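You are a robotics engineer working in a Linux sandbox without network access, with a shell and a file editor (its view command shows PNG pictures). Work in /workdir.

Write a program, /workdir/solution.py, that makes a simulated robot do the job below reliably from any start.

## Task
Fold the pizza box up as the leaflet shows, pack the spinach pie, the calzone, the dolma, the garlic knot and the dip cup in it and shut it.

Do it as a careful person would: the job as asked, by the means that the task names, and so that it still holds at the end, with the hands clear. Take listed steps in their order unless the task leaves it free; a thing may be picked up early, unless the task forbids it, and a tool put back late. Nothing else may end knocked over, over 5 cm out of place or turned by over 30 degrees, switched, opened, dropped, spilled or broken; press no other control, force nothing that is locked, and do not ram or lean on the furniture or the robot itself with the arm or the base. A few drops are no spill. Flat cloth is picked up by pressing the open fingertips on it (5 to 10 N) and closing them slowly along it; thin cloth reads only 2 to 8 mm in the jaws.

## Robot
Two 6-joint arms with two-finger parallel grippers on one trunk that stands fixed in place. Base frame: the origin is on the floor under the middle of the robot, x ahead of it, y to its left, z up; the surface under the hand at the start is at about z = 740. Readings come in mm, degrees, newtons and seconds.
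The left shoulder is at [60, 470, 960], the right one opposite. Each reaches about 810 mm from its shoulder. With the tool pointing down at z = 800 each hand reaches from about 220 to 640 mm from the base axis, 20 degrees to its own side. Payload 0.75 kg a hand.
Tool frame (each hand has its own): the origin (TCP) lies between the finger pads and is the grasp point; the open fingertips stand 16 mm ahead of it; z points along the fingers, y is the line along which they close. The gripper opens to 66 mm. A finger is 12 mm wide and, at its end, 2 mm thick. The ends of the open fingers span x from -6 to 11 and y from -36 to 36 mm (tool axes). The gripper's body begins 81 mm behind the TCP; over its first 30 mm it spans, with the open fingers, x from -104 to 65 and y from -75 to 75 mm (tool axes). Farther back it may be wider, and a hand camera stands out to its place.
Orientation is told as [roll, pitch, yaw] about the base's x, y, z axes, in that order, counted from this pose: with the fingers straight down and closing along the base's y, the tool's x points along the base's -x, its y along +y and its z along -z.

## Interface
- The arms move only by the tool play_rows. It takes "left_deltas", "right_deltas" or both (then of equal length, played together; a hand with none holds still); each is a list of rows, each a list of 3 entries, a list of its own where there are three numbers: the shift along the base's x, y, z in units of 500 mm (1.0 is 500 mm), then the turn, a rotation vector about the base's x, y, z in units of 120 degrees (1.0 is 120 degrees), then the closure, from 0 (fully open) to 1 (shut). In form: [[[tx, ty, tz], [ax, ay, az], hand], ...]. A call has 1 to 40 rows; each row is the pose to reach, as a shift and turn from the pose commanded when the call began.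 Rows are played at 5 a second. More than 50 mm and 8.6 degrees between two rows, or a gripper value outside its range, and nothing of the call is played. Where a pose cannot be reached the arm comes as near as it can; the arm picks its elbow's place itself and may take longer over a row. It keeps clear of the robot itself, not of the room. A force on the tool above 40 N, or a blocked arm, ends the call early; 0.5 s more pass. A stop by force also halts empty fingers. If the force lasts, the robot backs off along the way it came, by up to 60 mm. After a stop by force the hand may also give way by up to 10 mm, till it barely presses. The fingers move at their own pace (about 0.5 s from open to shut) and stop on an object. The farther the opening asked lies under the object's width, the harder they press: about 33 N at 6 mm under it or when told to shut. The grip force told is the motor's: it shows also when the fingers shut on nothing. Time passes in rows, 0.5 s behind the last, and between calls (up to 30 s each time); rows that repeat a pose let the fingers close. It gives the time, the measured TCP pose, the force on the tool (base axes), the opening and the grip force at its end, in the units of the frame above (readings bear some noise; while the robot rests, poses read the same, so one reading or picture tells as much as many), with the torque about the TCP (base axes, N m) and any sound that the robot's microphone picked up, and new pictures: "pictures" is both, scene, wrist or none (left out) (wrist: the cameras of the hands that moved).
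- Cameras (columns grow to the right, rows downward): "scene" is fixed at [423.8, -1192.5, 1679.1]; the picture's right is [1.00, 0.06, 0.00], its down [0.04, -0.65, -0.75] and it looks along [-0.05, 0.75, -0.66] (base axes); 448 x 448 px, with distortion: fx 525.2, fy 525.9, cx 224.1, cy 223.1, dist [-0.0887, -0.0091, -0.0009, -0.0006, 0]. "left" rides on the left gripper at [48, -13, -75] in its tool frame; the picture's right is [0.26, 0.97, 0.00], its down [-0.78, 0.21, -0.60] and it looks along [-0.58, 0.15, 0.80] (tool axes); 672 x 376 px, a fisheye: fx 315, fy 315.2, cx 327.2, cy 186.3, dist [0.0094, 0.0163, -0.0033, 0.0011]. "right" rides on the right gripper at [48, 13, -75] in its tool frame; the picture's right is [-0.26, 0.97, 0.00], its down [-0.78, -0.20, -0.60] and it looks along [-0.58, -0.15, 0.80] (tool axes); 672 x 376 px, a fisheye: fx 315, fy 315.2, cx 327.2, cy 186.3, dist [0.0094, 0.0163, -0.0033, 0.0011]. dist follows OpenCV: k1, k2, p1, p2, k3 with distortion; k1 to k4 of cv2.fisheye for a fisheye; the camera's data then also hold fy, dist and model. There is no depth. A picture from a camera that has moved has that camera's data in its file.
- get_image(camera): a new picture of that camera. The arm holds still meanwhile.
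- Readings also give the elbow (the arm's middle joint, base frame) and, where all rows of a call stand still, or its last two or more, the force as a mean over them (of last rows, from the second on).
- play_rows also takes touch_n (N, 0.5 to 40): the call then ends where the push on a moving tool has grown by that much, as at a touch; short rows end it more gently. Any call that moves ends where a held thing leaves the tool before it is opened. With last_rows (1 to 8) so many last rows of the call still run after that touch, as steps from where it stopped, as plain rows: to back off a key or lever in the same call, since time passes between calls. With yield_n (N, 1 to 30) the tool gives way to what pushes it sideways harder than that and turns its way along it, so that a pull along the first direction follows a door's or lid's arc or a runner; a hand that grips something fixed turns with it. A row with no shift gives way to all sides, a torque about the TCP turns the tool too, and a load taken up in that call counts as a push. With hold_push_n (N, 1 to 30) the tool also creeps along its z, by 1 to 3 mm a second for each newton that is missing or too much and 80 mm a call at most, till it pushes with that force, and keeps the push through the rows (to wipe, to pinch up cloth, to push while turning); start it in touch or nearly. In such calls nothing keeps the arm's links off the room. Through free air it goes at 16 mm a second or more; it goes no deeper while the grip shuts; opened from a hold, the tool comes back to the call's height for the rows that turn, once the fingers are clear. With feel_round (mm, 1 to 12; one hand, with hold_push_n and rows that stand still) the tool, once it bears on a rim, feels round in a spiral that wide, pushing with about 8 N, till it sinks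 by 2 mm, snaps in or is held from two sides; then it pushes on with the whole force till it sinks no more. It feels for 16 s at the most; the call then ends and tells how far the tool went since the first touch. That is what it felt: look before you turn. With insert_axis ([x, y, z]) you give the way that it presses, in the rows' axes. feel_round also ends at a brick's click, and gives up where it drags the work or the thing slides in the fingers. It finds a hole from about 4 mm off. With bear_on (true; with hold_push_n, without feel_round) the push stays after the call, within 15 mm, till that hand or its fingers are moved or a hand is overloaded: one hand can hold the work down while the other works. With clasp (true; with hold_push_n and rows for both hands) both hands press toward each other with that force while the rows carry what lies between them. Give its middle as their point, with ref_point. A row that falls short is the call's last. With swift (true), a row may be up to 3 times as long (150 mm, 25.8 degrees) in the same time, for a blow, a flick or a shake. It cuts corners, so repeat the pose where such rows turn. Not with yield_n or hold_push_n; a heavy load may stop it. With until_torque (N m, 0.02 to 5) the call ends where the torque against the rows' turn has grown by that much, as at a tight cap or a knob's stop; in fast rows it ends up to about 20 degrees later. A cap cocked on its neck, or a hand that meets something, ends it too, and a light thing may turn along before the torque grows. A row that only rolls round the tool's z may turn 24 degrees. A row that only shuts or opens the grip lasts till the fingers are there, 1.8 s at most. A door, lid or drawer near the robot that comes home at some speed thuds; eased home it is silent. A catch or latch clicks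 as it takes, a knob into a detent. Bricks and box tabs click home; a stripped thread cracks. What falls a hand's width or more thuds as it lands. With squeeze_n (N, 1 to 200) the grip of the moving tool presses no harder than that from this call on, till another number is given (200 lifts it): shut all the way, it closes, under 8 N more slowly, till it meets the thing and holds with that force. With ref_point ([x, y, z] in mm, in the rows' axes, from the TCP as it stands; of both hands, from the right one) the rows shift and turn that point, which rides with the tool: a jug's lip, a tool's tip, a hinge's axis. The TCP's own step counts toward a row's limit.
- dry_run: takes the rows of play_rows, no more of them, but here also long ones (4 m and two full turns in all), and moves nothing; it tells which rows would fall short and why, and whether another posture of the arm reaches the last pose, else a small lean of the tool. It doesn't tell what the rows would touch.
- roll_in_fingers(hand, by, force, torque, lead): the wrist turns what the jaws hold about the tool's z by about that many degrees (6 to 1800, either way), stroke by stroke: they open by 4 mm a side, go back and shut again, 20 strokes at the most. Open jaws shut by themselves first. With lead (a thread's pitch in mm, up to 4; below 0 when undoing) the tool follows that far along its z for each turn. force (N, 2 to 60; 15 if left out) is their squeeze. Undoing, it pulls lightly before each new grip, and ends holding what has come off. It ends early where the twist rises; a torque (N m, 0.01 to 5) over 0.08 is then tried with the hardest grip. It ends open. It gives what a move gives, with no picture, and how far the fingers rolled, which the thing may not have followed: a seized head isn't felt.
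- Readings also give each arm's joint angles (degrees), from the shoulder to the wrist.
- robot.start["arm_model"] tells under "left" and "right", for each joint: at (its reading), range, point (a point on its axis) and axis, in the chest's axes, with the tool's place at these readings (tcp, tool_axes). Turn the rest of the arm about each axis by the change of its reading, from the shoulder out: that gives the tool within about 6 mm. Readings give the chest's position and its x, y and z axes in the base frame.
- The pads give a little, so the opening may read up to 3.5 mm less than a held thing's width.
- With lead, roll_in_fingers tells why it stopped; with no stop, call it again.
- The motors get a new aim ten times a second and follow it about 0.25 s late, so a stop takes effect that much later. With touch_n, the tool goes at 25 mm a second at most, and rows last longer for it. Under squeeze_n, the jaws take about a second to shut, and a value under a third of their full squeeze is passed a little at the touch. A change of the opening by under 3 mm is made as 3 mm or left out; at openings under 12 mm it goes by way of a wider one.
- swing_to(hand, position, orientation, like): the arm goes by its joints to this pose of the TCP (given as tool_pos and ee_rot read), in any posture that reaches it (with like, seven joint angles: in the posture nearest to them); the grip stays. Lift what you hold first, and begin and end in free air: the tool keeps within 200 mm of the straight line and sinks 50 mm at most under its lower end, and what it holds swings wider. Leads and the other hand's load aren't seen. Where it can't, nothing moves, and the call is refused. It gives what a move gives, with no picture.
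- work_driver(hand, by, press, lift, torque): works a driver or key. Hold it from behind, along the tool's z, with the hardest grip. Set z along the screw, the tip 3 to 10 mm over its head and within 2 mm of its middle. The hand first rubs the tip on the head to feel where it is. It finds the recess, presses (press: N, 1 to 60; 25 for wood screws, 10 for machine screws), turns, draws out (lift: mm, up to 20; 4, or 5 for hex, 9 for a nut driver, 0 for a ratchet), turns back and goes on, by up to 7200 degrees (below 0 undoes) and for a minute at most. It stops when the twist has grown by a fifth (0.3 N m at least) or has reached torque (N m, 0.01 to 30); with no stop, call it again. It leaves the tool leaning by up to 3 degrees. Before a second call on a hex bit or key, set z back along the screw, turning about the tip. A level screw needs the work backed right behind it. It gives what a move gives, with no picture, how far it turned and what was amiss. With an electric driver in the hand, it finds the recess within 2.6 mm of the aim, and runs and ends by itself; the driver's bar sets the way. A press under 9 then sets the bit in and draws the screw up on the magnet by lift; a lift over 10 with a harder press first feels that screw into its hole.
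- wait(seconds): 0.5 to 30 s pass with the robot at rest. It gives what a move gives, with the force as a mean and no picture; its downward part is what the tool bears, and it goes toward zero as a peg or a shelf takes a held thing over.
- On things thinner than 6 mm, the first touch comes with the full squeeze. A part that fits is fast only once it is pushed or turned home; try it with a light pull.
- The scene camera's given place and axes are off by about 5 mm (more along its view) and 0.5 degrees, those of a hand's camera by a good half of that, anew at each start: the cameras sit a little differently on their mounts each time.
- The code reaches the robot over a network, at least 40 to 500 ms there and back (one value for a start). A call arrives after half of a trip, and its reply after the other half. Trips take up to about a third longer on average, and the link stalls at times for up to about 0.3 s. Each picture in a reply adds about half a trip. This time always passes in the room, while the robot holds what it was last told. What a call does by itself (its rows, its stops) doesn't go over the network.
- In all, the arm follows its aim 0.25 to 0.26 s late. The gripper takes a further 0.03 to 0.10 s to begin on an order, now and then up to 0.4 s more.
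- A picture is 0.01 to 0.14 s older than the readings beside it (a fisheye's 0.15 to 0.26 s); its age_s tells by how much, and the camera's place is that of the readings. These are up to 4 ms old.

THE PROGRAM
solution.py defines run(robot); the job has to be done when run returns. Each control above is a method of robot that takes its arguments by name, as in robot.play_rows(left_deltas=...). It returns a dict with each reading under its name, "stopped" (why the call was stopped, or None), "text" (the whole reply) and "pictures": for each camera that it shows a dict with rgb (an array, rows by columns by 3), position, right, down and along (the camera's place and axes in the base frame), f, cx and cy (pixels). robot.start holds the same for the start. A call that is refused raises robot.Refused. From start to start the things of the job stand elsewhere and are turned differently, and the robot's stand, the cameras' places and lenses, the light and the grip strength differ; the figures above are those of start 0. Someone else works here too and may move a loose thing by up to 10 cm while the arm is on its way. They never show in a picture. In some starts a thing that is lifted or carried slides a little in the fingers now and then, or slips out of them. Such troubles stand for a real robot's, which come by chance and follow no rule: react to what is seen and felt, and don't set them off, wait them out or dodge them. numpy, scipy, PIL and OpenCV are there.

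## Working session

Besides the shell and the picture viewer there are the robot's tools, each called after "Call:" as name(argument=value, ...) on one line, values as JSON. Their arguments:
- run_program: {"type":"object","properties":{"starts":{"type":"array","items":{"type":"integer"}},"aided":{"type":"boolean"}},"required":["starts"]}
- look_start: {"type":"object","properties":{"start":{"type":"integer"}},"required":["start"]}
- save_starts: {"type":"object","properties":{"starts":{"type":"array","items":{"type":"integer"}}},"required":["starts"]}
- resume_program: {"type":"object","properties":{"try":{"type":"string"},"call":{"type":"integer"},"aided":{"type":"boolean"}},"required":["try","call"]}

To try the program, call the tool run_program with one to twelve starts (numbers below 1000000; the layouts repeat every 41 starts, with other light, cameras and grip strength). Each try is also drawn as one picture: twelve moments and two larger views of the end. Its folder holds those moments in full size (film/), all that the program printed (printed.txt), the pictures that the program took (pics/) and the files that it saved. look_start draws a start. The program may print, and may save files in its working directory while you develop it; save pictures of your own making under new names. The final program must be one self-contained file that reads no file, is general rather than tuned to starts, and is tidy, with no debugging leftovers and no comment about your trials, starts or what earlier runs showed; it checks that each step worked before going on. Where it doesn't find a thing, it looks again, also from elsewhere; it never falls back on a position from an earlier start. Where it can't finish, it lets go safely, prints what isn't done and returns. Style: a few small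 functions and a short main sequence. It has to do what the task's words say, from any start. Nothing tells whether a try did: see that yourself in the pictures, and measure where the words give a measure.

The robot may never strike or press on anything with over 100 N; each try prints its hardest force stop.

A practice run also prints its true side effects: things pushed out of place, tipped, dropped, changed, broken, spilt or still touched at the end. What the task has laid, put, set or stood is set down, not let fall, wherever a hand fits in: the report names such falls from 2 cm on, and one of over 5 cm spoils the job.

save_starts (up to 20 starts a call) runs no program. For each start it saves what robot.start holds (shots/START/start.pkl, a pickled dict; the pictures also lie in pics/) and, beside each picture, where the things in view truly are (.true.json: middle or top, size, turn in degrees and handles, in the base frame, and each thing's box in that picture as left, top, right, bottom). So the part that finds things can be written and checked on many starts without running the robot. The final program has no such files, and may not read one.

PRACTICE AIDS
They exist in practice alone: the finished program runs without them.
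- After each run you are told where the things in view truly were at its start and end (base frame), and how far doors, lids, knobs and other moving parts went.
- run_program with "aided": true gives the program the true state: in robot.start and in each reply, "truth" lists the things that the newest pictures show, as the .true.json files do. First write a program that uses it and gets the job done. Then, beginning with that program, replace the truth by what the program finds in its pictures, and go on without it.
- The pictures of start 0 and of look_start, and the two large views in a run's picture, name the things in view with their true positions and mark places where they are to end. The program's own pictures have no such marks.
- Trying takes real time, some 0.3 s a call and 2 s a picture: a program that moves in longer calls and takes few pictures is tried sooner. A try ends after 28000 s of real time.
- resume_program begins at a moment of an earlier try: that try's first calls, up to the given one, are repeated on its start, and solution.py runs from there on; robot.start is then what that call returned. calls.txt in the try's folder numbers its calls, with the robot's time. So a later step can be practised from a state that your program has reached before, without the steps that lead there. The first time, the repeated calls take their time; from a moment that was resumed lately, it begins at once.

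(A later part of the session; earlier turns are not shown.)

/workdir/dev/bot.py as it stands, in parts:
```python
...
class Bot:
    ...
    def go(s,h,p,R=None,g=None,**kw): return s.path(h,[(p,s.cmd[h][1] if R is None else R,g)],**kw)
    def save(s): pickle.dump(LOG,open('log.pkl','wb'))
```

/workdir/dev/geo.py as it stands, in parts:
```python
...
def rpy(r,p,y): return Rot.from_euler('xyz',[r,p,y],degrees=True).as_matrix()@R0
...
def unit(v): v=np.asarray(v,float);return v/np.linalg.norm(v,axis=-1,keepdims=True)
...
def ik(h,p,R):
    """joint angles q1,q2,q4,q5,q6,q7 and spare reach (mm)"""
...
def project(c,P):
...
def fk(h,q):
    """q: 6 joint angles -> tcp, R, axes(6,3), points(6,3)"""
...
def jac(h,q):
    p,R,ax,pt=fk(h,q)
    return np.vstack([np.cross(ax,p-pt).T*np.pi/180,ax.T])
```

```bash
cd /workdir/dev; cat > t3.py <<'E'
from geo import *
L=pickle.load(open('../runs/007_start0/log.pkl','rb'))
h='left';prev=None
for i,r in enumerate(L[1:],2):
    p,R=r['cmd'][h];qc=ik(h,p,R)[0];P=np.array(r[h+'_tool_pos']);q=np.delete(r[h+'_joint angles'],2)
    if prev is not None and (i<=56 or i>85 or i<72):
        print(i,(p-[400,60,800]).round(0),'err',(P-p).round(1),'dq',(q-qc).round(1),'mv',np.sign((q-prev).round(1)).astype(int) if i>56 else '',np.round(r[h+'_wrist_force']).astype(int))
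    prev=q
print([round(b['time']-a['time'],2) for a,b in zip(L[3:12],L[4:13])])
E
python3 t3.py | sed 's/\. / /g; s/  */ /g'
```

```text
3 [2 0 0.] err [-4.8 2.7 1.4] dq [-0.2 -0.9 1.4 1 -0.1 -0.5] mv [-6 6 1]
4 [4 0 0.] err [-4.5 1.8 1.1] dq [-0.1 -0.7 1.1 1 -0 -0.4] mv [-5 6 2]
5 [6 0 0.] err [-3.5 2.1 1.6] dq [-0.2 -0.7 1 1 0 -0.5] mv [-5 5 1]
6 [8 0 0.] err [-4.1 2.4 1.2] dq [-0.2 -0.7 1.2 1 -0 -0.5] mv [-5 6 1]
7 [10 0 0.] err [-3.4 1.9 1.4] dq [-0.2 -0.6 0.8 1 0.3 -0.5] mv [-5 6 2]
8 [14 0 0.] err [-2.3 1.1 1.7] dq [-0.2 -0.5 0.5 1 0.4 -0.5] mv [-5 6 1]
9 [18 0 0.] err [-2.9 1.3 0.8] dq [-0.2 -0.4 0.6 1 0.2 -0.5] mv [-5 6 0]
10 [14 0 0.] err [0.8 1.7 0.1] dq [-0.5 0.1 -0.4 1 0.7 -0.8] mv [ 3 -3 1]
11 [10 0 0.] err [-0.2 2 -4.6] dq [-0.4 0.7 -0.5 1 0.8 -0.8] mv [ 5 -5 -1]
12 [8 0 0.] err [-1.2 4.2 -8 ] dq [-0.5 1 -0.3 1 0.8 -0.8] mv [ 6 -7 -1]
13 [6 0 0.] err [ -2.5 5 -11.7] dq [-0.4 1.3 0 1 0.5 -0.7] mv [ 6 -8 -3]
14 [4 0 0.] err [ -1.6 4.7 -11.1] dq [-0.5 1.3 -0.2 1 0.7 -0.8] mv [ 7 -8 -2]
15 [2 0 0.] err [ -2.1 5.3 -11.1] dq [-0.6 1.2 0.2 1 0.4 -0.8] mv [ 5 -7 -3]
16 [0 0 0.] err [ -1.9 4.9 -11.5] dq [-0.5 1.3 -0.1 1 0.6 -0.8] mv [ 7 -7 -4]
17 [-4 0 0.] err [ -2.5 4.4 -12 ] dq [-0.5 1.4 -0.1 1 0.5 -0.8] mv [ 5 -8 -2]
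18 [-8 0 0.] err [ -1.1 5.3 -12 ] dq [-0.6 1.4 -0.1 1 0.6 -0.9] mv [ 7 -8 -3]
19 [0 0 0.] err [-5.1 4.1 -7.3] dq [-0.1 0.4 0.9 0.9 0.2 -0.4] mv [-2 2 -1]
20 [0 2 0.] err [-3.3 1.6 -5.9] dq [-0.2 0.7 0 0.9 0.5 -0.5] mv [ 4 -4 0]
21 [0 4 0.] err [-3.1 1.8 -7.5] dq [-0.2 0.9 -0.2 0.9 0.6 -0.6] mv [ 5 -6 -1]
22 [0 6 0.] err [ -4.2 2.6 -10.5] dq [-0.2 1.2 -0.1 0.9 0.6 -0.5] mv [ 7 -6 -2]
23 [0 8 0.] err [ -4.1 2 -11.6] dq [-0.2 1.5 -0.5 0.9 0.7 -0.5] mv [ 5 -6 -3]
24 [ 0 10 0.] err [ -3.7 2.4 -11.2] dq [-0.1 1.4 -0.3 0.9 0.6 -0.5] mv [ 6 -7 -2]
25 [ 0 14 0.] err [ -4.1 2.6 -10.7] dq [-0.2 1.3 -0.2 0.9 0.6 -0.6] mv [ 6 -7 -3]
26 [ 0 18 0.] err [ -4.1 2 -10.3] dq [-0.2 1.4 -0.4 0.9 0.9 -0.6] mv [ 7 -7 -3]
27 [ 0 14 0.] err [ -4.1 6 -10.2] dq [-0.5 0.8 0.7 0.9 0.2 -0.9] mv [-1 1 -2]
28 [ 0 10 0.] err [-2.2 4.8 -4.5] dq [-0.5 0.2 0.7 0.9 0.2 -0.8] mv [-2 3 0]
29 [0 8 0.] err [-2 5.4 -3 ] dq [-0.5 -0.1 0.8 0.9 0.2 -0.8] mv [-3 4 0]
30 [0 6 0.] err [-1.5 4.7 -0.5] dq [-0.5 -0.4 0.9 0.9 0.2 -0.8] mv [-4 5 0]
31 [0 4 0.] err [-1.7 4.1 1.6] dq [-0.5 -0.7 1 0.9 0.2 -0.8] mv [-5 6 1]
32 [0 2 0.] err [-1.8 3.9 1.2] dq [-0.4 -0.6 1 0.9 0.1 -0.7] mv [-4 6 1]
33 [0 0 0.] err [-1.9 3.9 0.7] dq [-0.4 -0.6 1.1 0.9 -0 -0.7] mv [-5 7 0]
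34 [ 0 -4 0.] err [-1.6 2.8 1.1] dq [-0.4 -0.5 0.7 0.9 0.2 -0.7] mv [-5 6 0]
35 [ 0 -8 0.] err [-1.4 3.5 0.2] dq [-0.5 -0.5 1 0.9 -0 -0.8] mv [-5 6 0]
36 [0 0 0.] err [-3.1 0.6 -6 ] dq [-0.1 0.8 -0.2 0.9 0.6 -0.4] mv [ 4 -4 -2]
37 [0 0 2.] err [-3.1 0.9 -8 ] dq [-0.1 0.9 -0.2 0.9 0.4 -0.4] mv [ 1 -3 -1]
38 [0 0 4.] err [-3.7 1.9 -9.7] dq [-0.1 1.1 -0.1 0.9 0.4 -0.4] mv [ 2 -4 -2]
39 [0 0 6.] err [ -3.7 3 -11.5] dq [-0.2 1.3 -0.1 0.9 0.5 -0.5] mv [ 3 -4 -3]
40 [0 0 8.] err [ -4.8 4 -13 ] dq [-0.2 1.4 0 0.9 0.6 -0.5] mv [ 1 -1 -4]
41 [ 0 0 10.] err [ -4.1 3.2 -12.1] dq [-0.2 1.3 0.1 0.9 0.4 -0.5] mv [ 4 -6 -3]
42 [ 0 0 14.] err [ -4 3.4 -12.2] dq [-0.2 1.1 0.2 0.9 0.2 -0.5] mv [ 4 -6 -3]
43 [ 0 0 18.] err [ -4.6 4.1 -13.6] dq [-0.2 1.2 0.5 0.9 0.1 -0.5] mv [ 3 -4 -3]
44 [ 0 0 14.] err [-4.2 3.6 -9.2] dq [-0.2 0.8 0.2 0.9 0.6 -0.5] mv [ 3 -3 -1]
45 [ 0 0 10.] err [-3.5 2.8 -4.8] dq [-0.2 0.5 0.1 0.9 0.8 -0.5] mv [ 0 0 -1]
46 [0 0 8.] err [-2.9 2.2 -3.1] dq [-0.2 0.3 0 0.9 0.7 -0.5] mv [ 0 -1 -2]
47 [0 0 6.] err [-2.3 1.7 -0.7] dq [-0.2 0.1 -0.1 0.9 0.8 -0.5] mv [ 1 -1 0]
48 [0 0 4.] err [-1.5 0.7 1 ] dq [-0.2 -0.1 -0.1 0.9 0.6 -0.5] mv [ 1 -1 1]
49 [0 0 2.] err [-1 0.2 2.8] dq [-0.2 -0.3 -0.1 0.9 0.7 -0.5] mv [ 0 -1 2]
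50 [0 0 0.] err [-0.8 -0.2 4.1] dq [-0.2 -0.4 -0 0.9 0.5 -0.5] mv [ 2 -1 1]
51 [ 0 0 -4.] err [-1.3 0.4 5.7] dq [-0.2 -0.7 0.2 0.9 0.5 -0.5] mv [ 0 -1 1]
52 [ 0 0 -8.] err [-1.3 0.6 4.8] dq [-0.2 -0.6 0.2 0.9 0.6 -0.5] mv [1 1 2]
53 [0 0 0.] err [-2.4 1.8 -3.3] dq [-0.2 0.2 0.5 0.9 0.1 -0.5] mv [ 2 -2 0]
54 [0 0 0.] err [-2.6 2 -3.3] dq [-0.2 0.2 0.5 0.9 0.1 -0.5] mv [ 2 -1 -1]
55 [0 0 0.] err [-2.7 2.1 -3.3] dq [-0.2 0.1 0.5 0.9 0.1 -0.5] mv [ 2 -2 0]
56 [0 0 0.] err [-2.7 2.1 -3.3] dq [-0.2 0.1 0.6 0.9 0.1 -0.5] mv [2 0 0]
57 [ 4 -7 3.] err [ -2.4 4.2 -10.2] dq [-0.5 0.7 0.3 2.4 -0.2 -2.3] mv [ 1 -1 1 -1 -1 1] [ 4 -6 -3]
58 [23 67 75.] err [ -5.2 1.6 -10.5] dq [ 0.1 1.5 -1.3 -0.8 3.3 0.7] mv [-1 -1 1 1 1 -1] [ 0 -1 -4]
59 [ 23 -33 69.] err [-1.2 2.9 0.8] dq [-0.4 0.5 -1.4 0.8 3.1 -0.7] mv [ 1 1 -1 -1 1 1] [-4 6 0]
60 [-104 101 52.] err [ 0.2 2.1 -1.7] dq [ 0.3 0.3 0 -1.2 0.5 0.5] mv [ 1 -1 1 -1 -1 1] [ 3 -4 -3]
61 [14 96 55.] err [-3.3 2 2.2] dq [-0.3 -0.7 0.5 2 0.6 -2.2] mv [-1 1 -1 1 -1 -1] [-3 3 1]
62 [-65 51 71.] err [-2.4 1.4 2.2] dq [-0.4 -0.1 -0 1.3 1.1 -0.5] mv [ 1 1 -1 1 1 -1] [-3 4 0]
63 [-5 11 31.] err [-3.3 1.6 0.9] dq [-0.1 0.6 -1.3 -0.2 2.9 0.6] mv [-1 1 -1 1 -1 -1] [-4 4 1]
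64 [ 45 133 19.] err [-5.1 1.5 -5.5] dq [-0.3 1.2 -1.2 0.6 3.2 -0.8] mv [-1 -1 1 -1 -1 1] [ 6 -4 -3]
65 [-8 1 54.] err [-2.2 0.7 2.8] dq [-0.3 0.8 -2 1.1 2.6 -0.8] mv [ 1 1 -1 -1 1 1] [-6 8 1]
66 [ 2 170 35.] err [-4.1 -0.6 -4.5] dq [ 0.4 0.3 0.5 -0.1 -0.3 0.1] mv [-1 -1 1 1 -1 1] [ 6 -3 -2]
67 [ 19 172 9.] err [-1.7 2.4 -3.7] dq [-0.4 0.9 -1.5 4.5 2.3 -4.1] mv [ 1 -1 1 -1 -1 -1] [ 4 -3 -3]
68 [ 51 185 77.] err [-2.1 0.9 -5.2] dq [-0 0.6 0.1 0.1 0.3 -0.3] mv [-1 -1 -1 1 1 1] [ 6 -3 -1]
69 [-29 -17 64.] err [-3 2.1 0.9] dq [-0.3 -0.5 0.4 1.7 0.4 -1.3] mv [ 1 1 -1 -1 1 -1] [-2 6 1]
70 [ 66 -69 59.] err [-3 1.2 -1.8] dq [-0 0.2 -1 -3.8 1.8 3.8] mv [-1 1 -1 1 -1 -1] [-4 5 2]
71 [29 58 74.] err [-2.6 -1.8 -8.3] dq [-0.1 1.6 -0.9 0.9 1.3 -0.3] mv [-1 -1 1 -1 1 1] [ 5 -4 -2]
86 [-52 1 -42.] err [-0.1 0.1 0.1] dq [ 0 -0.1 -0 -0.1 0.1 -0 ] mv [ 0 0 0 0 0 -1] [ 3 -3 -1]
87 [-52 1 -42.] err [-0.1 0.2 0.1] dq [ 0 -0.1 0.1 -0.1 0.1 -0 ] mv [0 0 1 0 0 0] [ 2 -3 0]
88 [-52 1 -45.] err [-0.1 0.2 3 ] dq [ 0 -0.4 0.1 -0.1 0.4 -0 ] mv [0 0 0 0 0 0] [-2 2 3]
89 [-52 1 -48.] err [-0.1 0.2 6 ] dq [ 0 -0.8 0.1 -0.1 0.7 0 ] mv [0 0 0 0 0 0] [-3 4 4]
90 [-52 1 -51.] err [0.1 0 8.9] dq [ 0 -1.1 0 -0.1 1 0 ] mv [ 0 0 -1 0 -1 0] [-3 5 12]
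91 [-52 1 -54.] err [ 0.2 -0.2 11.9] dq [ 0 -1.5 0 -0.1 1.3 0 ] mv [0 0 0 0 0 0] [-5 7 14]
92 [-52 1 -57.] err [ 0.4 -0.4 14.9] dq [ 0 -1.7 0.1 -0.1 1.5 0 ] mv [ 0 1 0 0 -1 0] [-6 8 18]
93 [-52 1 -60.] err [ 1 -1.3 18 ] dq [ 0 -2.1 0 -0.1 1.7 0 ] mv [ 0 0 -1 0 -1 0] [-7 10 22]
94 [-52 1 -56.] err [ 1.1 -1.4 14 ] dq [ 0 -1.6 -0 -0.1 1.2 0 ] mv [0 0 0 0 0 0] [-5 6 18]
95 [-52 1 -52.] err [ 1 -1.4 10 ] dq [ 0 -1.1 -0.1 -0.1 0.8 0 ] mv [0 0 0 0 0 0] [-3 3 13]
96 [-52 1 -48.] err [ 1 -1.4 6.1] dq [ 0 -0.7 -0.1 -0.1 0.4 0 ] mv [0 0 0 0 1 0] [-3 3 6]
97 [-52 1 -44.] err [ 0.2 -0.4 2.2] dq [ 0 -0.2 -0.2 -0.2 0.4 -0 ] mv [ 0 0 -1 -1 1 0] [-1 1 2]
98 [-52 1 -40.] err [-0.5 0.9 -1.7] dq [ 0 0.3 -0.2 -0.2 0.4 -0 ] mv [0 0 0 0 1 0] [-1 1 0]
99 [-52 1 -36.] err [-1.6 2.7 -5.5] dq [ 0 0.7 -0.2 -0.1 0.6 0.1] mv [0 0 0 0 1 1] [ 0 0 -1]
[0.9, 1.0, 1.0, 1.0, 1.0, 1.0, 1.0, 1.0, 1.0]
```

```bash
cd /workdir; cat dev/geo.py dev/bot.py > solution.py; cat >> solution.py <<'E'
import time
def run(robot):
    b=Bot(robot);b.quiet=True
    for h,s in(('left',1),('right',-1)):
        P=np.array([330,s*400,950.])
        r=robot.swing_to(hand=h,position=P.tolist(),orientation=[0,0,-s*20]);b.last=r;b.cmd[h]=(P,rpy(0,0,-s*20))
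        print(r[h+'_tool_pos'],r[h+'_ee_rot'],r['time'],r['text'][:150])
    print(robot.dry_run(left_deltas=[[[0.4,-.7,-.2],[0,0,0],0]]))
    rng=np.random.default_rng(1)
    for h,s in(('left',1),('right',-1)):
        n=0
        while n<14:
            p=np.array([rng.uniform(270,500),s*rng.uniform(-80,300),rng.uniform(810,860)])
            R=Rot.from_rotvec(rng.normal(0,17,3)*[1,1,0]+[-18*s,-15,0],degrees=True).as_matrix()@rpy(0,0,s*rng.uniform(-120,20))
            q,sp=ik(h,p,R)
            if sp<10 or q[4]<20 or R[2,2]>-.7 or abs(q[3])>60: continue
            n+=1
            b.go(h,p,R,g=1,hold=2)
            for k in range(3):
                d=unit(rng.normal(size=3))*25
                if ik(h,p+d,R)[1]>8: b.go(h,p+d,R,step=8,hold=2 if k else 0)
        b.go(h,[330,s*400,950.],rpy(0,0,-s*20))
    b.save()
E
```

```text
(no output)
```

Call:
run_program(starts=[0,11], aided=true)

```text
start 0: the program ran to its end; ended at 268 s after 116 calls; force stops 0; side effects: none; picture: runs/008_start0/film.png
truly, at the start (base frame, mm): pizza box middle [398.0, -18.0, 741.0], turned 173.0 degrees; spinach pie middle [447.0, 289.0, 751.0], turned -113.0 degrees; pizza box inside top [398.0, -20.0, 743.0], turned 173.0 degrees; calzone middle [420.0, 380.0, 751.0], turned -29.0 degrees; dolma middle [316.0, -420.0, 750.0], turned 179.0 degrees; garlic knot middle [314.0, -585.0, 751.0], turned -111.0 degrees; dip cup middle [571.0, 173.0, 752.0], turned -172.0 degrees; pizza box right front ear middle [299.0, 118.0, 741.0], turned to -0.0 degrees (shut 90.0, open 0.0); pizza box front wall middle [414.0, 102.0, 741.0], turned to -0.0 degrees (shut 90.0, open 0.0); pizza box wall top middle [417.0, 130.0, 741.0], turned to -0.0 degrees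 (shut 90.0, open 0.0); pizza box inner wall middle [421.0, 157.0, 741.0], turned to 0.0 degrees (shut 90.0, open 0.0); pizza box right side middle [283.0, -3.0, 741.0], turned to 0.0 degrees (shut 90.0, open 0.0); pizza box left front ear middle [529.0, 88.0, 741.0], turned to -0.0 degrees (shut 90.0, open 0.0); pizza box left side middle [513.0, -33.0, 741.0], turned to 0.0 degrees (shut 90.0, open 0.0); pizza box right back ear middle [267.0, -123.0, 741.0], turned to 0.0 degrees (shut 90.0, open 0.0); pizza box back wall middle [382.0, -138.0, 741.0], turned to -0.0 degrees (shut 90.0, open 0.0)
truly, at the end (base frame, mm): pizza box middle [398.0, -18.0, 741.0], turned 173.0 degrees; spinach pie middle [447.0, 289.0, 751.0], turned -113.0 degrees; pizza box inside top [398.0, -20.0, 743.0], turned 173.0 degrees; calzone middle [420.0, 380.0, 751.0], turned -29.0 degrees; dolma middle [316.0, -420.0, 750.0], turned 179.0 degrees; garlic knot middle [314.0, -585.0, 751.0], turned -111.0 degrees; dip cup middle [571.0, 173.0, 752.0], turned -172.0 degrees; pizza box lid flap middle [353.0, -364.0, 741.0], turned to 0.0 degrees (shut 90.0, open 0.0); pizza box lid middle [367.0, -253.0, 741.0], turned to 0.0 degrees (shut 90.0, open 0.0); pizza box right lid wing middle [262.0, -243.0, 741.0], turned to 0.0 degrees (shut 90.0, open 0.0); pizza box left lid wing middle [472.0, -270.0, 741.0], turned to 0.0 degrees (shut 90.0, open 0.0); pizza box inner wall middle [421.0, 157.0, 741.0], turned to 0.0 degrees (shut 90.0, open 0.0); pizza box back wall middle [382.0, -138.0, 741.0], turned to -0.0 degrees (shut 90.0, open 0.0); pizza box right front ear middle [299.0, 118.0, 741.0], turned to -0.0 degrees (shut 90.0, open 0.0); pizza box right back ear middle [267.0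, -123.0, 741.0], turned to 0.0 degrees (shut 90.0, open 0.0); pizza box wall top middle [417.0, 130.0, 741.0], turned to -0.0 degrees (shut 90.0, open 0.0)
truly, parts that move: pizza box right front ear turns from 90 (shut) to 0 (open) degrees: -0 at the start, -0 to -0 on the way, -0 at the end; pizza box front wall turns from 90 (shut) to 0 (open) degrees: -0 at the start, -0 to -0 on the way, -0 at the end; pizza box wall top turns from 90 (shut) to 0 (open) degrees: -0 at the start, -0 to -0 on the way, -0 at the end; pizza box inner wall turns from 90 (shut) to 0 (open) degrees: 0 at the start, 0 to 0 on the way, 0 at the end; pizza box right side turns from 90 (shut) to 0 (open) degrees: 0 at the start, 0 to 0 on the way, 0 at the end; pizza box left front ear turns from 90 (shut) to 0 (open) degrees: -0 at the start, -0 to -0 on the way, -0 at the end; pizza box left side turns from 90 (shut) to 0 (open) degrees: 0 at the start, 0 to 0 on the way, 0 at the end; pizza box right back ear turns from 90 (shut) to 0 (open) degrees: 0 at the start, 0 to 0 on the way, 0 at the end
3.0], 'size': [156.0, 156.0], 'yaw': 173.0}, {'name': 'calzone', 'centre': [420.0, 380.0, 751.0], 'size': [80.0, 41.0, 22.0], 'yaw': -29.0, 'tilt': 0, 'foot_top_z': [740.0, 762.0]}, {'name': 'dolma', 'centre': [316.0, -420.0, 750.0], 'size': [58.0, 24.0, 21.0], 'yaw': 179.0, 'tilt': 0, 'foot_top_z': [740.0, 761.0]}, {'name': 'garlic knot', 'centre': [314.0, -585.0, 751.0], 'size': [41.0, 41.0, 23.0], 'yaw': -111.0, 'tilt': 0, 'foot_top_z': [740.0, 763.0]}, {'name': 'dip cup', 'centre': [571.0, 173.0, 752.0], 'size': [54.0, 54.0, 24.0], 'yaw': -172.0, 'tilt': 0, 'foot_top_z': [740.0, 764.0]}, {'name': 'pizza box lid flap', 'centre': [353.0, -364.0, 741.0], 'handles': [[351.0, -377.0, 741.0]],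 'moves': 'turns', 'axis': [-0.99, 0.13, 0.0], 'pivot': [356.0, -344.0, 741.0], 'now': 0.0, 'shut_open': [90.0, 0.0]}, {'name': 'pizza box lid', 'centre': [367.0, -253.0, 741.0], 'moves': 'turns', 'axis': [-0.99, 0.13, 0.0], 'pivot': [379.0, -163.0, 741.0], 'now': 0.0, 'shut_open': [90.0, 0.0]}, {'name': 'pizza box right lid wing', 'centre': [262.0, -243.0, 741.0], 'handles': [[246.0, -252.0, 741.0]], 'moves': 'turns', 'axis': [0.13, 0.99, 0.0], 'pivot': [281.0, -242.0, 741.0], 'now': 0.0, 'shut_open': [90.0, 0.0]}, {'name': 'pizza box left lid wing', 'centre': [472.0, -270.0, 741.0], 'handles': [[484.0, -283.0, 741.0]], 'moves': 'turns', 'axis': [-0.13, -0.99, 0.0], 'pivot': [454.0, -265.0, 741.0], 'now': 0.0, 'shut_open': [90.0, 0.0]}, {'name': 'pizza box inner wall', 'centre': [421.0, 157.0, 741.0], 'handles': [[423.0, 173.0, 741.0]], 'moves': 'turns', 'axis': [0.99, -0.13, 0.0], 'pivot': [418.0, 133.0, 741.0], 'now': 0.0, 'shut_open': [90.0, 0.0]}, {'name': 'pizza box back wall', 'centre': [382.0, -138.0, 741.0], 'moves': 'turns', 'axis': [-0.99, 0.13, 0.0], 'pivot': [386.0, -114.0, 741.0], 'now': -0.0, 'shut_open': [90.0, 0.0]}, {'name': 'pizza box right front ear', 'centre': [299.0, 118.0, 741.0], 'handles': [[306.0, 140.0, 741.0]], 'moves': 'turns', 'axis': [0.99, -0.13, 0.0], 'pivot': [294.0, 89.0, 741.0], 'now': -0.0, 'shut_open': [90.0, 0.0]}, {'name': 'pizza box wall top', 'centre': [417.0, 130.0, 741.0], 'moves': 'turns', 'axis': [0.99, -0.13, 0.0], 'pivot': [417.0, 126.0, 741.0], 'now': -0.0, 'shut_open': [90.0, 0.0]}, {'name': 'pizza box right back ear', 'centre': [267.0, -123.0, 741.0], 'handles': [[269.0, -144.0, 741.0]], 'moves': 'turns', 'axis': [-0.99, 0.13, 0.0], 'pivot': [270.0, -95.0, 741.0], 'now': 0.0, 'shut_open': [90.0, 0.0]}], 'pictures': {}}

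start 11: the program ran to its end; ended at 250 s after 116 calls; force stops 0; side effects: none; picture: runs/008_start11/film.png
truly, at the start (base frame, mm): pizza box middle [434.0, 74.0, 741.0], turned -161.0 degrees; spinach pie middle [351.0, 392.0, 751.0], turned -57.0 degrees; pizza box inside top [434.0, 72.0, 743.0], turned -161.0 degrees; calzone middle [315.0, 310.0, 751.0], turned 176.0 degrees; dolma middle [665.0, -366.0, 750.0], turned -13.0 degrees; garlic knot middle [357.0, -465.0, 751.0], turned -100.0 degrees; dip cup middle [610.0, 393.0, 752.0], turned 83.0 degrees; pizza box inner wall middle [377.0, 241.0, 741.0], turned to 0.0 degrees (shut 90.0, open 0.0); pizza box wall top middle [386.0, 215.0, 741.0], turned to -0.0 degrees (shut 90.0, open 0.0); pizza box front wall middle [395.0, 189.0, 741.0], turned to -0.0 degrees (shut 90.0, open 0.0); pizza box right front ear middle [285.0, 152.0, 741.0], turned to -0.0 degrees (shut 90.0, open 0.0); pizza box left front ear middle [504.0, 227.0, 741.0], turned to -0.0 degrees (shut 90.0, open 0.0); pizza box right side middle [324.0, 36.0, 741.0], turned to 0.0 degrees (shut 90.0, open 0.0); pizza box left side middle [544.0, 111.0, 741.0], turned to 0.0 degrees (shut 90.0, open 0.0); pizza box right back ear middle [363.0, -78.0, 741.0], turned to 0.0 degrees (shut 90.0, open 0.0); pizza box right lid wing middle [410.0, -188.0, 741.0], turned to 0.0 degrees (shut 90.0, open 0.0)
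truly, at the end (base frame, mm): pizza box middle [434.0, 74.0, 741.0], turned -161.0 degrees; spinach pie middle [351.0, 392.0, 751.0], turned -57.0 degrees; pizza box inside top [434.0, 72.0, 743.0], turned -161.0 degrees; calzone middle [315.0, 310.0, 751.0], turned 176.0 degrees; dolma middle [665.0, -366.0, 750.0], turned -13.0 degrees; garlic knot middle [357.0, -465.0, 751.0], turned -100.0 degrees; dip cup middle [610.0, 393.0, 752.0], turned 83.0 degrees; pizza box inner wall middle [377.0, 241.0, 741.0], turned to 0.0 degrees (shut 90.0, open 0.0); pizza box wall top middle [386.0, 215.0, 741.0], turned to -0.0 degrees (shut 90.0, open 0.0); pizza box right lid wing middle [410.0, -188.0, 741.0], turned to 0.0 degrees (shut 90.0, open 0.0); pizza box front wall middle [395.0, 189.0, 741.0], turned to -0.0 degrees (shut 90.0, open 0.0); pizza box left front ear middle [504.0, 227.0, 741.0], turned to -0.0 degrees (shut 90.0, open 0.0); pizza box lid flap middle [546.0, -257.0, 741.0], turned to 0.0 degrees (shut 90.0, open 0.0); pizza box right front ear middle [285.0, 152.0, 741.0], turned to -0.0 degrees (shut 90.0, open 0.0); pizza box lid middle [510.0, -151.0, 741.0], turned to 0.0 degrees (shut 90.0, open 0.0); pizza box right back ear middle [363.0, -78.0, 741.0], turned to 0.0 degrees (shut 90.0, open 0.0)
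truly, parts that move: pizza box inner wall turns from 90 (shut) to 0 (open) degrees: 0 at the start, 0 to 0 on the way, 0 at the end; pizza box wall top turns from 90 (shut) to 0 (open) degrees: -0 at the start, -0 to -0 on the way, -0 at the end; pizza box front wall turns from 90 (shut) to 0 (open) degrees: -0 at the start, -0 to -0 on the way, -0 at the end; pizza box right front ear turns from 90 (shut) to 0 (open) degrees: -0 at the start, -0 to -0 on the way, -0 at the end; pizza box left front ear turns from 90 (shut) to 0 (open) degrees: -0 at the start, -0 to -0 on the way, -0 at the end; pizza box right side turns from 90 (shut) to 0 (open) degrees: 0 at the start, 0 to 0 on the way, 0 at the end; pizza box left side turns from 90 (shut) to 0 (open) degrees: 0 at the start, 0 to 0 on the way, 0 at the end; pizza box right back ear turns from 90 (shut) to 0 (open) degrees: 0 at the start, 0 to 0 on the way, 0 at the end
2.0, 743.0], 'size': [156.0, 156.0], 'yaw': -161.0}, {'name': 'calzone', 'centre': [315.0, 310.0, 751.0], 'size': [80.0, 41.0, 22.0], 'yaw': 176.0, 'tilt': 0, 'foot_top_z': [740.0, 762.0]}, {'name': 'dolma', 'centre': [665.0, -366.0, 750.0], 'size': [58.0, 24.0, 21.0], 'yaw': -13.0, 'tilt': 0, 'foot_top_z': [740.0, 761.0]}, {'name': 'garlic knot', 'centre': [357.0, -465.0, 751.0], 'size': [41.0, 41.0, 23.0], 'yaw': -100.0, 'tilt': 0, 'foot_top_z': [740.0, 763.0]}, {'name': 'dip cup', 'centre': [610.0, 393.0, 752.0], 'size': [54.0, 54.0, 24.0], 'yaw': 83.0, 'tilt': 0, 'foot_top_z': [740.0, 764.0]}, {'name': 'pizza box inner wall', 'centre': [377.0, 241.0, 741.0], 'handles': [[372.0, 256.0, 741.0]], 'moves': 'turns', 'axis': [0.95, 0.32, 0.0], 'pivot': [385.0, 218.0, 741.0], 'now': 0.0, 'shut_open': [90.0, 0.0]}, {'name': 'pizza box wall top', 'centre':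 [386.0, 215.0, 741.0], 'moves': 'turns', 'axis': [0.95, 0.32, 0.0], 'pivot': [387.0, 212.0, 741.0], 'now': -0.0, 'shut_open': [90.0, 0.0]}, {'name': 'pizza box front wall', 'centre': [395.0, 189.0, 741.0], 'moves': 'turns', 'axis': [0.95, 0.32, 0.0], 'pivot': [403.0, 165.0, 741.0], 'now': -0.0, 'shut_open': [90.0, 0.0]}, {'name': 'pizza box right lid wing', 'centre': [410.0, -188.0, 741.0], 'handles': [[401.0, -203.0, 741.0]], 'moves': 'turns', 'axis': [-0.32, 0.95, 0.0], 'pivot': [428.0, -179.0, 741.0], 'now': 0.0, 'shut_open': [90.0, 0.0]}, {'name': 'pizza box left front ear', 'centre': [504.0, 227.0, 741.0], 'handles': [[488.0, 245.0, 741.0]], 'moves': 'turns', 'axis': [0.95, 0.32, 0.0], 'pivot': [515.0, 199.0, 741.0], 'now': -0.0, 'shut_open': [90.0, 0.0]}, {'name': 'pizza box right front ear', 'centre': [285.0, 152.0, 741.0], 'handles': [[281.0, 175.0, 741.0]], 'moves': 'turns', 'axis': [0.95, 0.32, 0.0], 'pivot': [293.0, 125.0, 741.0], 'now': -0.0, 'shut_open': [90.0, 0.0]}, {'name': 'pizza box lid flap', 'centre': [546.0, -257.0, 741.0], 'handles': [[550.0, -269.0, 741.0]], 'moves': 'turns', 'axis': [-0.95, -0.32, 0.0], 'pivot': [539.0, -238.0, 741.0], 'now': 0.0, 'shut_open': [90.0, 0.0]}, {'name': 'pizza box lid', 'centre': [510.0, -151.0, 741.0], 'moves': 'turns', 'axis': [-0.95, -0.32, 0.0], 'pivot': [481.0, -64.0, 741.0], 'now': 0.0, 'shut_open': [90.0, 0.0]}, {'name': 'pizza box right back ear', 'centre': [363.0, -78.0, 741.0], 'handles': [[373.0, -96.0, 741.0]], 'moves': 'turns', 'axis': [-0.95, -0.32, 0.0], 'pivot': [353.0, -52.0, 741.0], 'now': 0.0, 'shut_open': [90.0, 0.0]}], 'pictures': {}}
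```

```bash
cd /workdir/dev; cut -c1-330 ../runs/008_start0/printed.txt | head -8; cat > t4.py <<'E'
from geo import *
def gtau(h,q):
    p,R,ax,pt=fk(h,q)
    ms=[(pt[1]+pt[2])/2,(pt[2]+pt[3])/2,pt[3]+100*R[:,2]];m=[.8,.7,.9]
    return np.array([sum(mm*np.cross((c_-pt[j])/1000,[0,0,-9.81])@ax[j] for k,(c_,mm) in enumerate(zip(ms,m)) if k>=[0,0,1,2,2,2][j]) for j in range(6)])
for run in ('008_start0','008_start11'):
  L=pickle.load(open(f'../runs/{run}/log.pkl','rb'))
  for h in('left','right'):
    D=[];prev=None
    for r in L:
        p,R=r['cmd'][h];qc,sp=ik(h,p,R);q=np.delete(r[h+'_joint angles'],2)
        if prev is not None and abs(qc-prev).max()>1e-6: D.append(np.r_[q-qc,qc-prev,gtau(h,q),sp,q,np.array(r[h+'_tool_pos'])-p])
        prev=qc
    D=np.array(D)
    for j in range(6):
        m=abs(D[:,6+j])>1.5
        A=np.c_[np.sign(D[m,6+j]),D[m,12+j],np.ones(m.sum())];th=np.linalg.lstsq(A,D[m,j],rcond=None)[0]
        print(run,h,j,m.sum(),th,'rms',(D[m,j]-A@th).std().round(2))
    if run=='008_start0' and h=='left':
        for d in D[:28]: print(d[:6].round(1),d[6:12].round(0),d[18].round(),d[22:24].round(),d[25:].round(0))
E
python3 t4.py | sed 's/\. / /g; s/  */ /g'
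```

```text
[329.2, 399.4, 944.8] [-0.1, 1.4, -19.8] 1.8 time: 1.8
left_tool_pos: [329.2, 399.4, 944.8]
left_ee_rot: [-0.1, 1.4, -19.8]
left_wrist_force: [4.8, -1.4, 1.0]
left_wrist_torque: [0.05, 0.09, 0.03
[328.7, -399.3, 945.0] [0.2, 1.2, 19.9] 3.8 time: 3.8
left_tool_pos: [328.7, 399.5, 944.5]
left_ee_rot: [-0.1, 1.4, -19.8]
008_start0 left 0 36 [-0.08 0 -0.01] rms 0.14
008_start0 left 1 39 [-0.72 0.15 -0.21] rms 0.37
008_start0 left 2 44 [-0.29 0.28 -0.29] rms 0.31
008_start0 left 3 29 [-0.13 -0.06 0.04] rms 0.24
008_start0 left 4 43 [-0.1 0.17 -0.09] rms 0.28
008_start0 left 5 44 [-0.12 0 -0.06] rms 0.32
[ 0.3 1.6 -0 -0.6 0.4 0.5] [-0 -4 6 1 -2 -2.] 228.0 [17 29.] [ -5 3 -12.]
[-0.1 0.3 0.5 -0.2 0.3 0.3] [ 3 6 -9 -3 2 6.] 194.0 [14 31.] [-2 4 -5.]
[ 0 1.6 0 0 -0 0.2] [-3 -5 1 -0 5 -1.] 197.0 [14 35.] [ -3 3 -14.]
[-0 0.6 0.5 0.1 -0 -0.1] [-28 -3 6 20 -12 -20.] 222.0 [34 23.] [-4 1 -8.]
[ 0.2 0.3 0 -0.2 0.1 0.1] [-3 1 2 6 -1 -9.] 231.0 [40 22.] [-1 -1 -2.]
[ 0.1 1.5 0.3 0.4 -0.3 -0.5] [-0 -3 0 -4 2 4.] 231.0 [37 24.] [ -4 0 -14.]
[-0.3 0.1 1 0.2 0.1 -0.6] [ 4 7 -4 1 -4 2.] 214.0 [38 21.] [-6 4 -6.]
[ 0.1 0.7 0.8 -0 -0.3 0.4] [ 18 -1 -4 -28 24 -65.] 198.0 [ 9 45.] [-6 4 -9.]
[ 0.2 0.2 0.9 -0.1 -0.1 -0 ] [-0 1 -5 -1 5 1.] 178.0 [ 8 50.] [-5 3 -5.]
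[-0.1 1.5 -0 -0.3 0.3 -0 ] [-0 -4 11 1 -7 -2.] 222.0 [ 9 43.] [ -3 4 -11.]
[-0.3 0.4 0.6 -0.1 0.1 -0.2] [ 3 1 -2 -1 1 4.] 213.0 [ 9 44.] [-3 5 -5.]
[-0.1 1.4 0.3 0.3 0 -0.3] [ 0 -5 6 -17 -23 100.] 237.0 [-8 21.] [ -3 4 -13.]
[-0.2 1.4 0.4 0.4 -0.3 -0.4] [ 2 -4 3 -2 1 3.] 251.0 [-10 22.] [ -2 3 -12.]
[-0.2 0.2 1.2 0.3 -0.4 -0.4] [ 1 3 -6 -0 2 1.] 228.0 [-10 24.] [-4 5 -7.]
[ 0.1 0.1 0.2 0.1 0.1 -0.3] [ -6 1 5 6 -6 -11.] 247.0 [-4 18.] [-2 1 -2.]
[-0.2 -0.1 1 0.2 -0.1 -0.4] [ -7 6 -15 2 23 -5.] 188.0 [-2 41.] [-5 4 -5.]
[ 0 -0 1.3 0 -0 -0.1] [-3 3 -2 1 -1 -3.] 182.0 [-1 40.] [-7 3 -6.]
[-0.2 1.6 0.1 0.2 -0.2 -0.2] [ 1 -6 3 -0 3 1.] 193.0 [-1 43.] [ -2 3 -13.]
[-0 0.3 0.9 0.2 -0.1 -0.1] [-0 6 -6 0 -1 -0.] 171.0 [-1 42.] [-6 3 -7.]
[ 0.2 0.3 0.9 -0.5 0.1 0.6] [ 29 -1 11 0 -23 4.] 214.0 [-1 20.] [-5 5 -7.]
[ 0 1.6 0 -0.6 0.4 0.8] [ 0 -3 6 -0 -3 1.] 239.0 [-2 17.] [ -3 5 -13.]
[ 0.3 0.9 0.7 -0.7 0.1 0.8] [-3 1 -4 4 3 -7.] 223.0 [ 2 20.] [ -5 5 -11.]
[-0.2 0.4 0.8 -0 -0.1 -0.1] [ 6 1 -5 -6 4 11.] 204.0 [-3 24.] [-2 6 -7.]
[-0.2 0.2 1.4 -0.2 -0.6 -0.2] [ 2 21 -37 17 24 -48.] 80.0 [14 47.] [-1 6 -9.]
[-0.2 1 0.4 -0.2 -0.2 -0.1] [ 1 -1 6 1 -5 -1.] 96.0 [15 42.] [ -0 5 -12.]
[ 0.1 0.6 1.2 -0.2 -0.6 -0 ] [-2 0 -1 1 1 -3.] 92.0 [15 43.] [ -4 5 -12.]
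[-0.1 1.9 1.3 0 -0.5 -0.3] [ 3 -4 -1 -2 3 5.] 91.0 [13 47.] [ -4 9 -26.]
[-0.1 0.8 0.8 0.4 -0.2 -0.9] [-30 -5 21 40 -7 4.] 159.0 [54 40.] [ -4 4 -11.]
008_start0 right 0 32 [-0.13 0 0.03] rms 0.15
008_start0 right 1 39 [-0.79 0.11 0.26] rms 0.32
008_start0 right 2 46 [-0.39 0.31 -0.46] rms 0.26
008_start0 right 3 24 [-0.2 0.18 0.05] rms 0.21
008_start0 right 4 48 [-0.19 0.04 -0.06] rms 0.23
008_start0 right 5 40 [-0.27 0 -0.01] rms 0.26
008_start11 left 0 36 [-0.09 0 -0 ] rms 0.09
008_start11 left 1 39 [-0.7 0.09 0.28] rms 0.29
008_start11 left 2 44 [-0.39 0.18 0.01] rms 0.22
008_start11 left 3 29 [-0.11 0.08 -0.1 ] rms 0.24
008_start11 left 4 43 [-0.22 0.41 -0.09] rms 0.23
008_start11 left 5 44 [-0.08 0 0.03] rms 0.3
008_start11 right 0 32 [-0.06 0 0.01] rms 0.11
008_start11 right 1 39 [-0.8 0.11 0.25] rms 0.28
008_start11 right 2 46 [-0.47 0.06 0.23] rms 0.24
008_start11 right 3 24 [-0.15 0.18 0.04] rms 0.13
008_start11 right 4 48 [-0.19 0.4 -0 ] rms 0.2
008_start11 right 5 40 [-0.17 -0 -0.09] rms 0.23
```

```bash
cd /workdir/dev; cat > t5.py <<'E'
from geo import *
def gtau(h,q):
    p,R,ax,pt=fk(h,q)
    ms=[(pt[1]+pt[2])/2,(pt[2]+pt[3])/2,pt[3]+100*R[:,2]];m=[.8,.7,.9]
    return np.array([sum(mm*np.cross((c_-pt[j])/1000,[0,0,-9.81])@ax[j] for k,(c_,mm) in enumerate(zip(ms,m)) if k>=[0,0,1,2,2,2][j]) for j in range(6)])
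AL=[]
for run in ('008_start0','008_start11'):
  L=pickle.load(open(f'../runs/{run}/log.pkl','rb'))
  for h in('left','right'):
    D=[];prev=None
    for r in L:
        p,R=r['cmd'][h];qc,sp=ik(h,p,R);q=ik(h,r[h+'_tool_pos'],rpy(*r[h+'_ee_rot']))[0]
        J=jac(h,q);tau=J[:3].T@r[h+'_wrist_force']*180/np.pi/1000+J[3:].T@r[h+'_wrist_torque']
        if prev is not None and abs(qc-prev).max()>1e-6: D.append(np.r_[q-qc,qc-prev,gtau(h,q),tau,q,sp])
        prev=qc
    D=np.array(D);AL.append(D)
    o=[]
    for j in range(6):
        A=np.c_[D[:,j],D[:,12+j]];th=np.linalg.lstsq(A,D[:,18+j],rcond=None)[0]
        o.append(f'{th[0]*57.3:.0f},{th[1]:.2f}({(D[:,18+j]-A@th).std():.2f})')
    print(run,h,*o)
D=np.vstack(AL)
for j in (1,2,4):
  for s in(-1,1):
    m=D[:,6+j]*s>2
    A=np.c_[D[m,12+j],np.ones(m.sum())];th=np.linalg.lstsq(A,D[m,j],rcond=None)[0]
    print(j,s,m.sum(),th,(D[m,j]-A@th).std().round(2),'tau range',D[m,12+j].min().round(1),D[m,12+j].max().round(1))
    if j<3:
        for lo,hi in((2,4),(4,7),(7,15),(15,99)):
            k=(abs(D[m,6+j])>lo)&(abs(D[m,6+j])<=hi);r=(D[m,j]-A@th)[k];print('    ',lo,k.sum(),r.mean().round(2),r.std().round(2))
E
python3 t5.py 2>&1 | sed 's/\. / /g; s/  */ /g'
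```

```text
008_start0 left 21,0.00(0.40) 24,-0.01(0.52) 136,-0.37(0.89) 1,-0.04(0.12) -25,0.90(0.87) 1,-0.00(0.04)
008_start0 right -2,0.00(0.35) 13,0.02(0.57) 159,-0.44(0.80) 3,0.14(0.10) -55,1.43(0.94) -2,-0.00(0.03)
008_start11 left 12,0.00(0.36) 30,-0.01(0.59) 158,-0.42(0.63) -5,0.04(0.13) -45,1.07(0.83) -1,0.00(0.05)
008_start11 right 38,0.00(0.38) 7,0.04(0.73) 184,-0.44(0.96) 1,-0.08(0.11) -51,1.83(1.18) -1,0.00(0.03)
1 -1 76 [0.18 0.46] 0.42 tau range 3.5 8.7
 2 34 0.0 0.41
 4 18 -0.03 0.26
 7 12 -0.08 0.67
 15 12 0.11 0.22
1 1 68 [ 0.04 -0.03] 0.14 tau range 4.1 9.6
 2 20 0.0 0.1
 4 18 0.02 0.12
 7 16 -0.03 0.14
 15 14 -0.0 0.21
2 -1 80 [ 0.34 -0.17] 0.27 tau range 2.2 3.9
 2 14 0.01 0.21
 4 20 -0.01 0.15
 7 28 0.01 0.29
 15 18 -0.01 0.34
2 1 92 [ 0.12 -0.24] 0.3 tau range 2.0 3.9
 2 22 -0.06 0.18
 4 28 -0.02 0.3
 7 20 0.04 0.3
 15 22 0.05 0.37
4 -1 80 [0.36 0.07] 0.27 tau range -0.3 0.4
4 1 90 [ 0.09 -0.26] 0.22 tau range -0.2 0.4
```

```bash
cd /workdir/dev; cat > t6.py <<'E'
from geo import *
ims=[]
for s in (0,1,7,6):
    c=pickle.load(open(f'../shots/{s}/start.pkl','rb'))['pictures']['scene']
    im=cv2.resize((255*(c['rgb']/255.)**.6).astype(np.uint8),None,fx=1.5,fy=1.5,interpolation=cv2.INTER_CUBIC)
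    X,Y,Z,Zb=170,600,833,793
    for pts in ([(X,y,Z) for y in np.linspace(-Y,Y,30)],[(X,y,Zb) for y in np.linspace(-Y,Y,30)],[(x,-Y,Z) for x in np.linspace(-200,X,10)],[(x,Y,Z) for x in np.linspace(-200,X,10)]):
        cv2.polylines(im,[((project(c,pts)+.5)*1.5-.5).round().astype(np.int32)],False,(255,0,0),1)
    ims.append(im[200:])
cv2.imwrite('v.png',np.vstack([np.hstack(ims[:2]),np.hstack(ims[2:])])[...,::-1])
E
python3 t6.py
```

```text
(no output)
```

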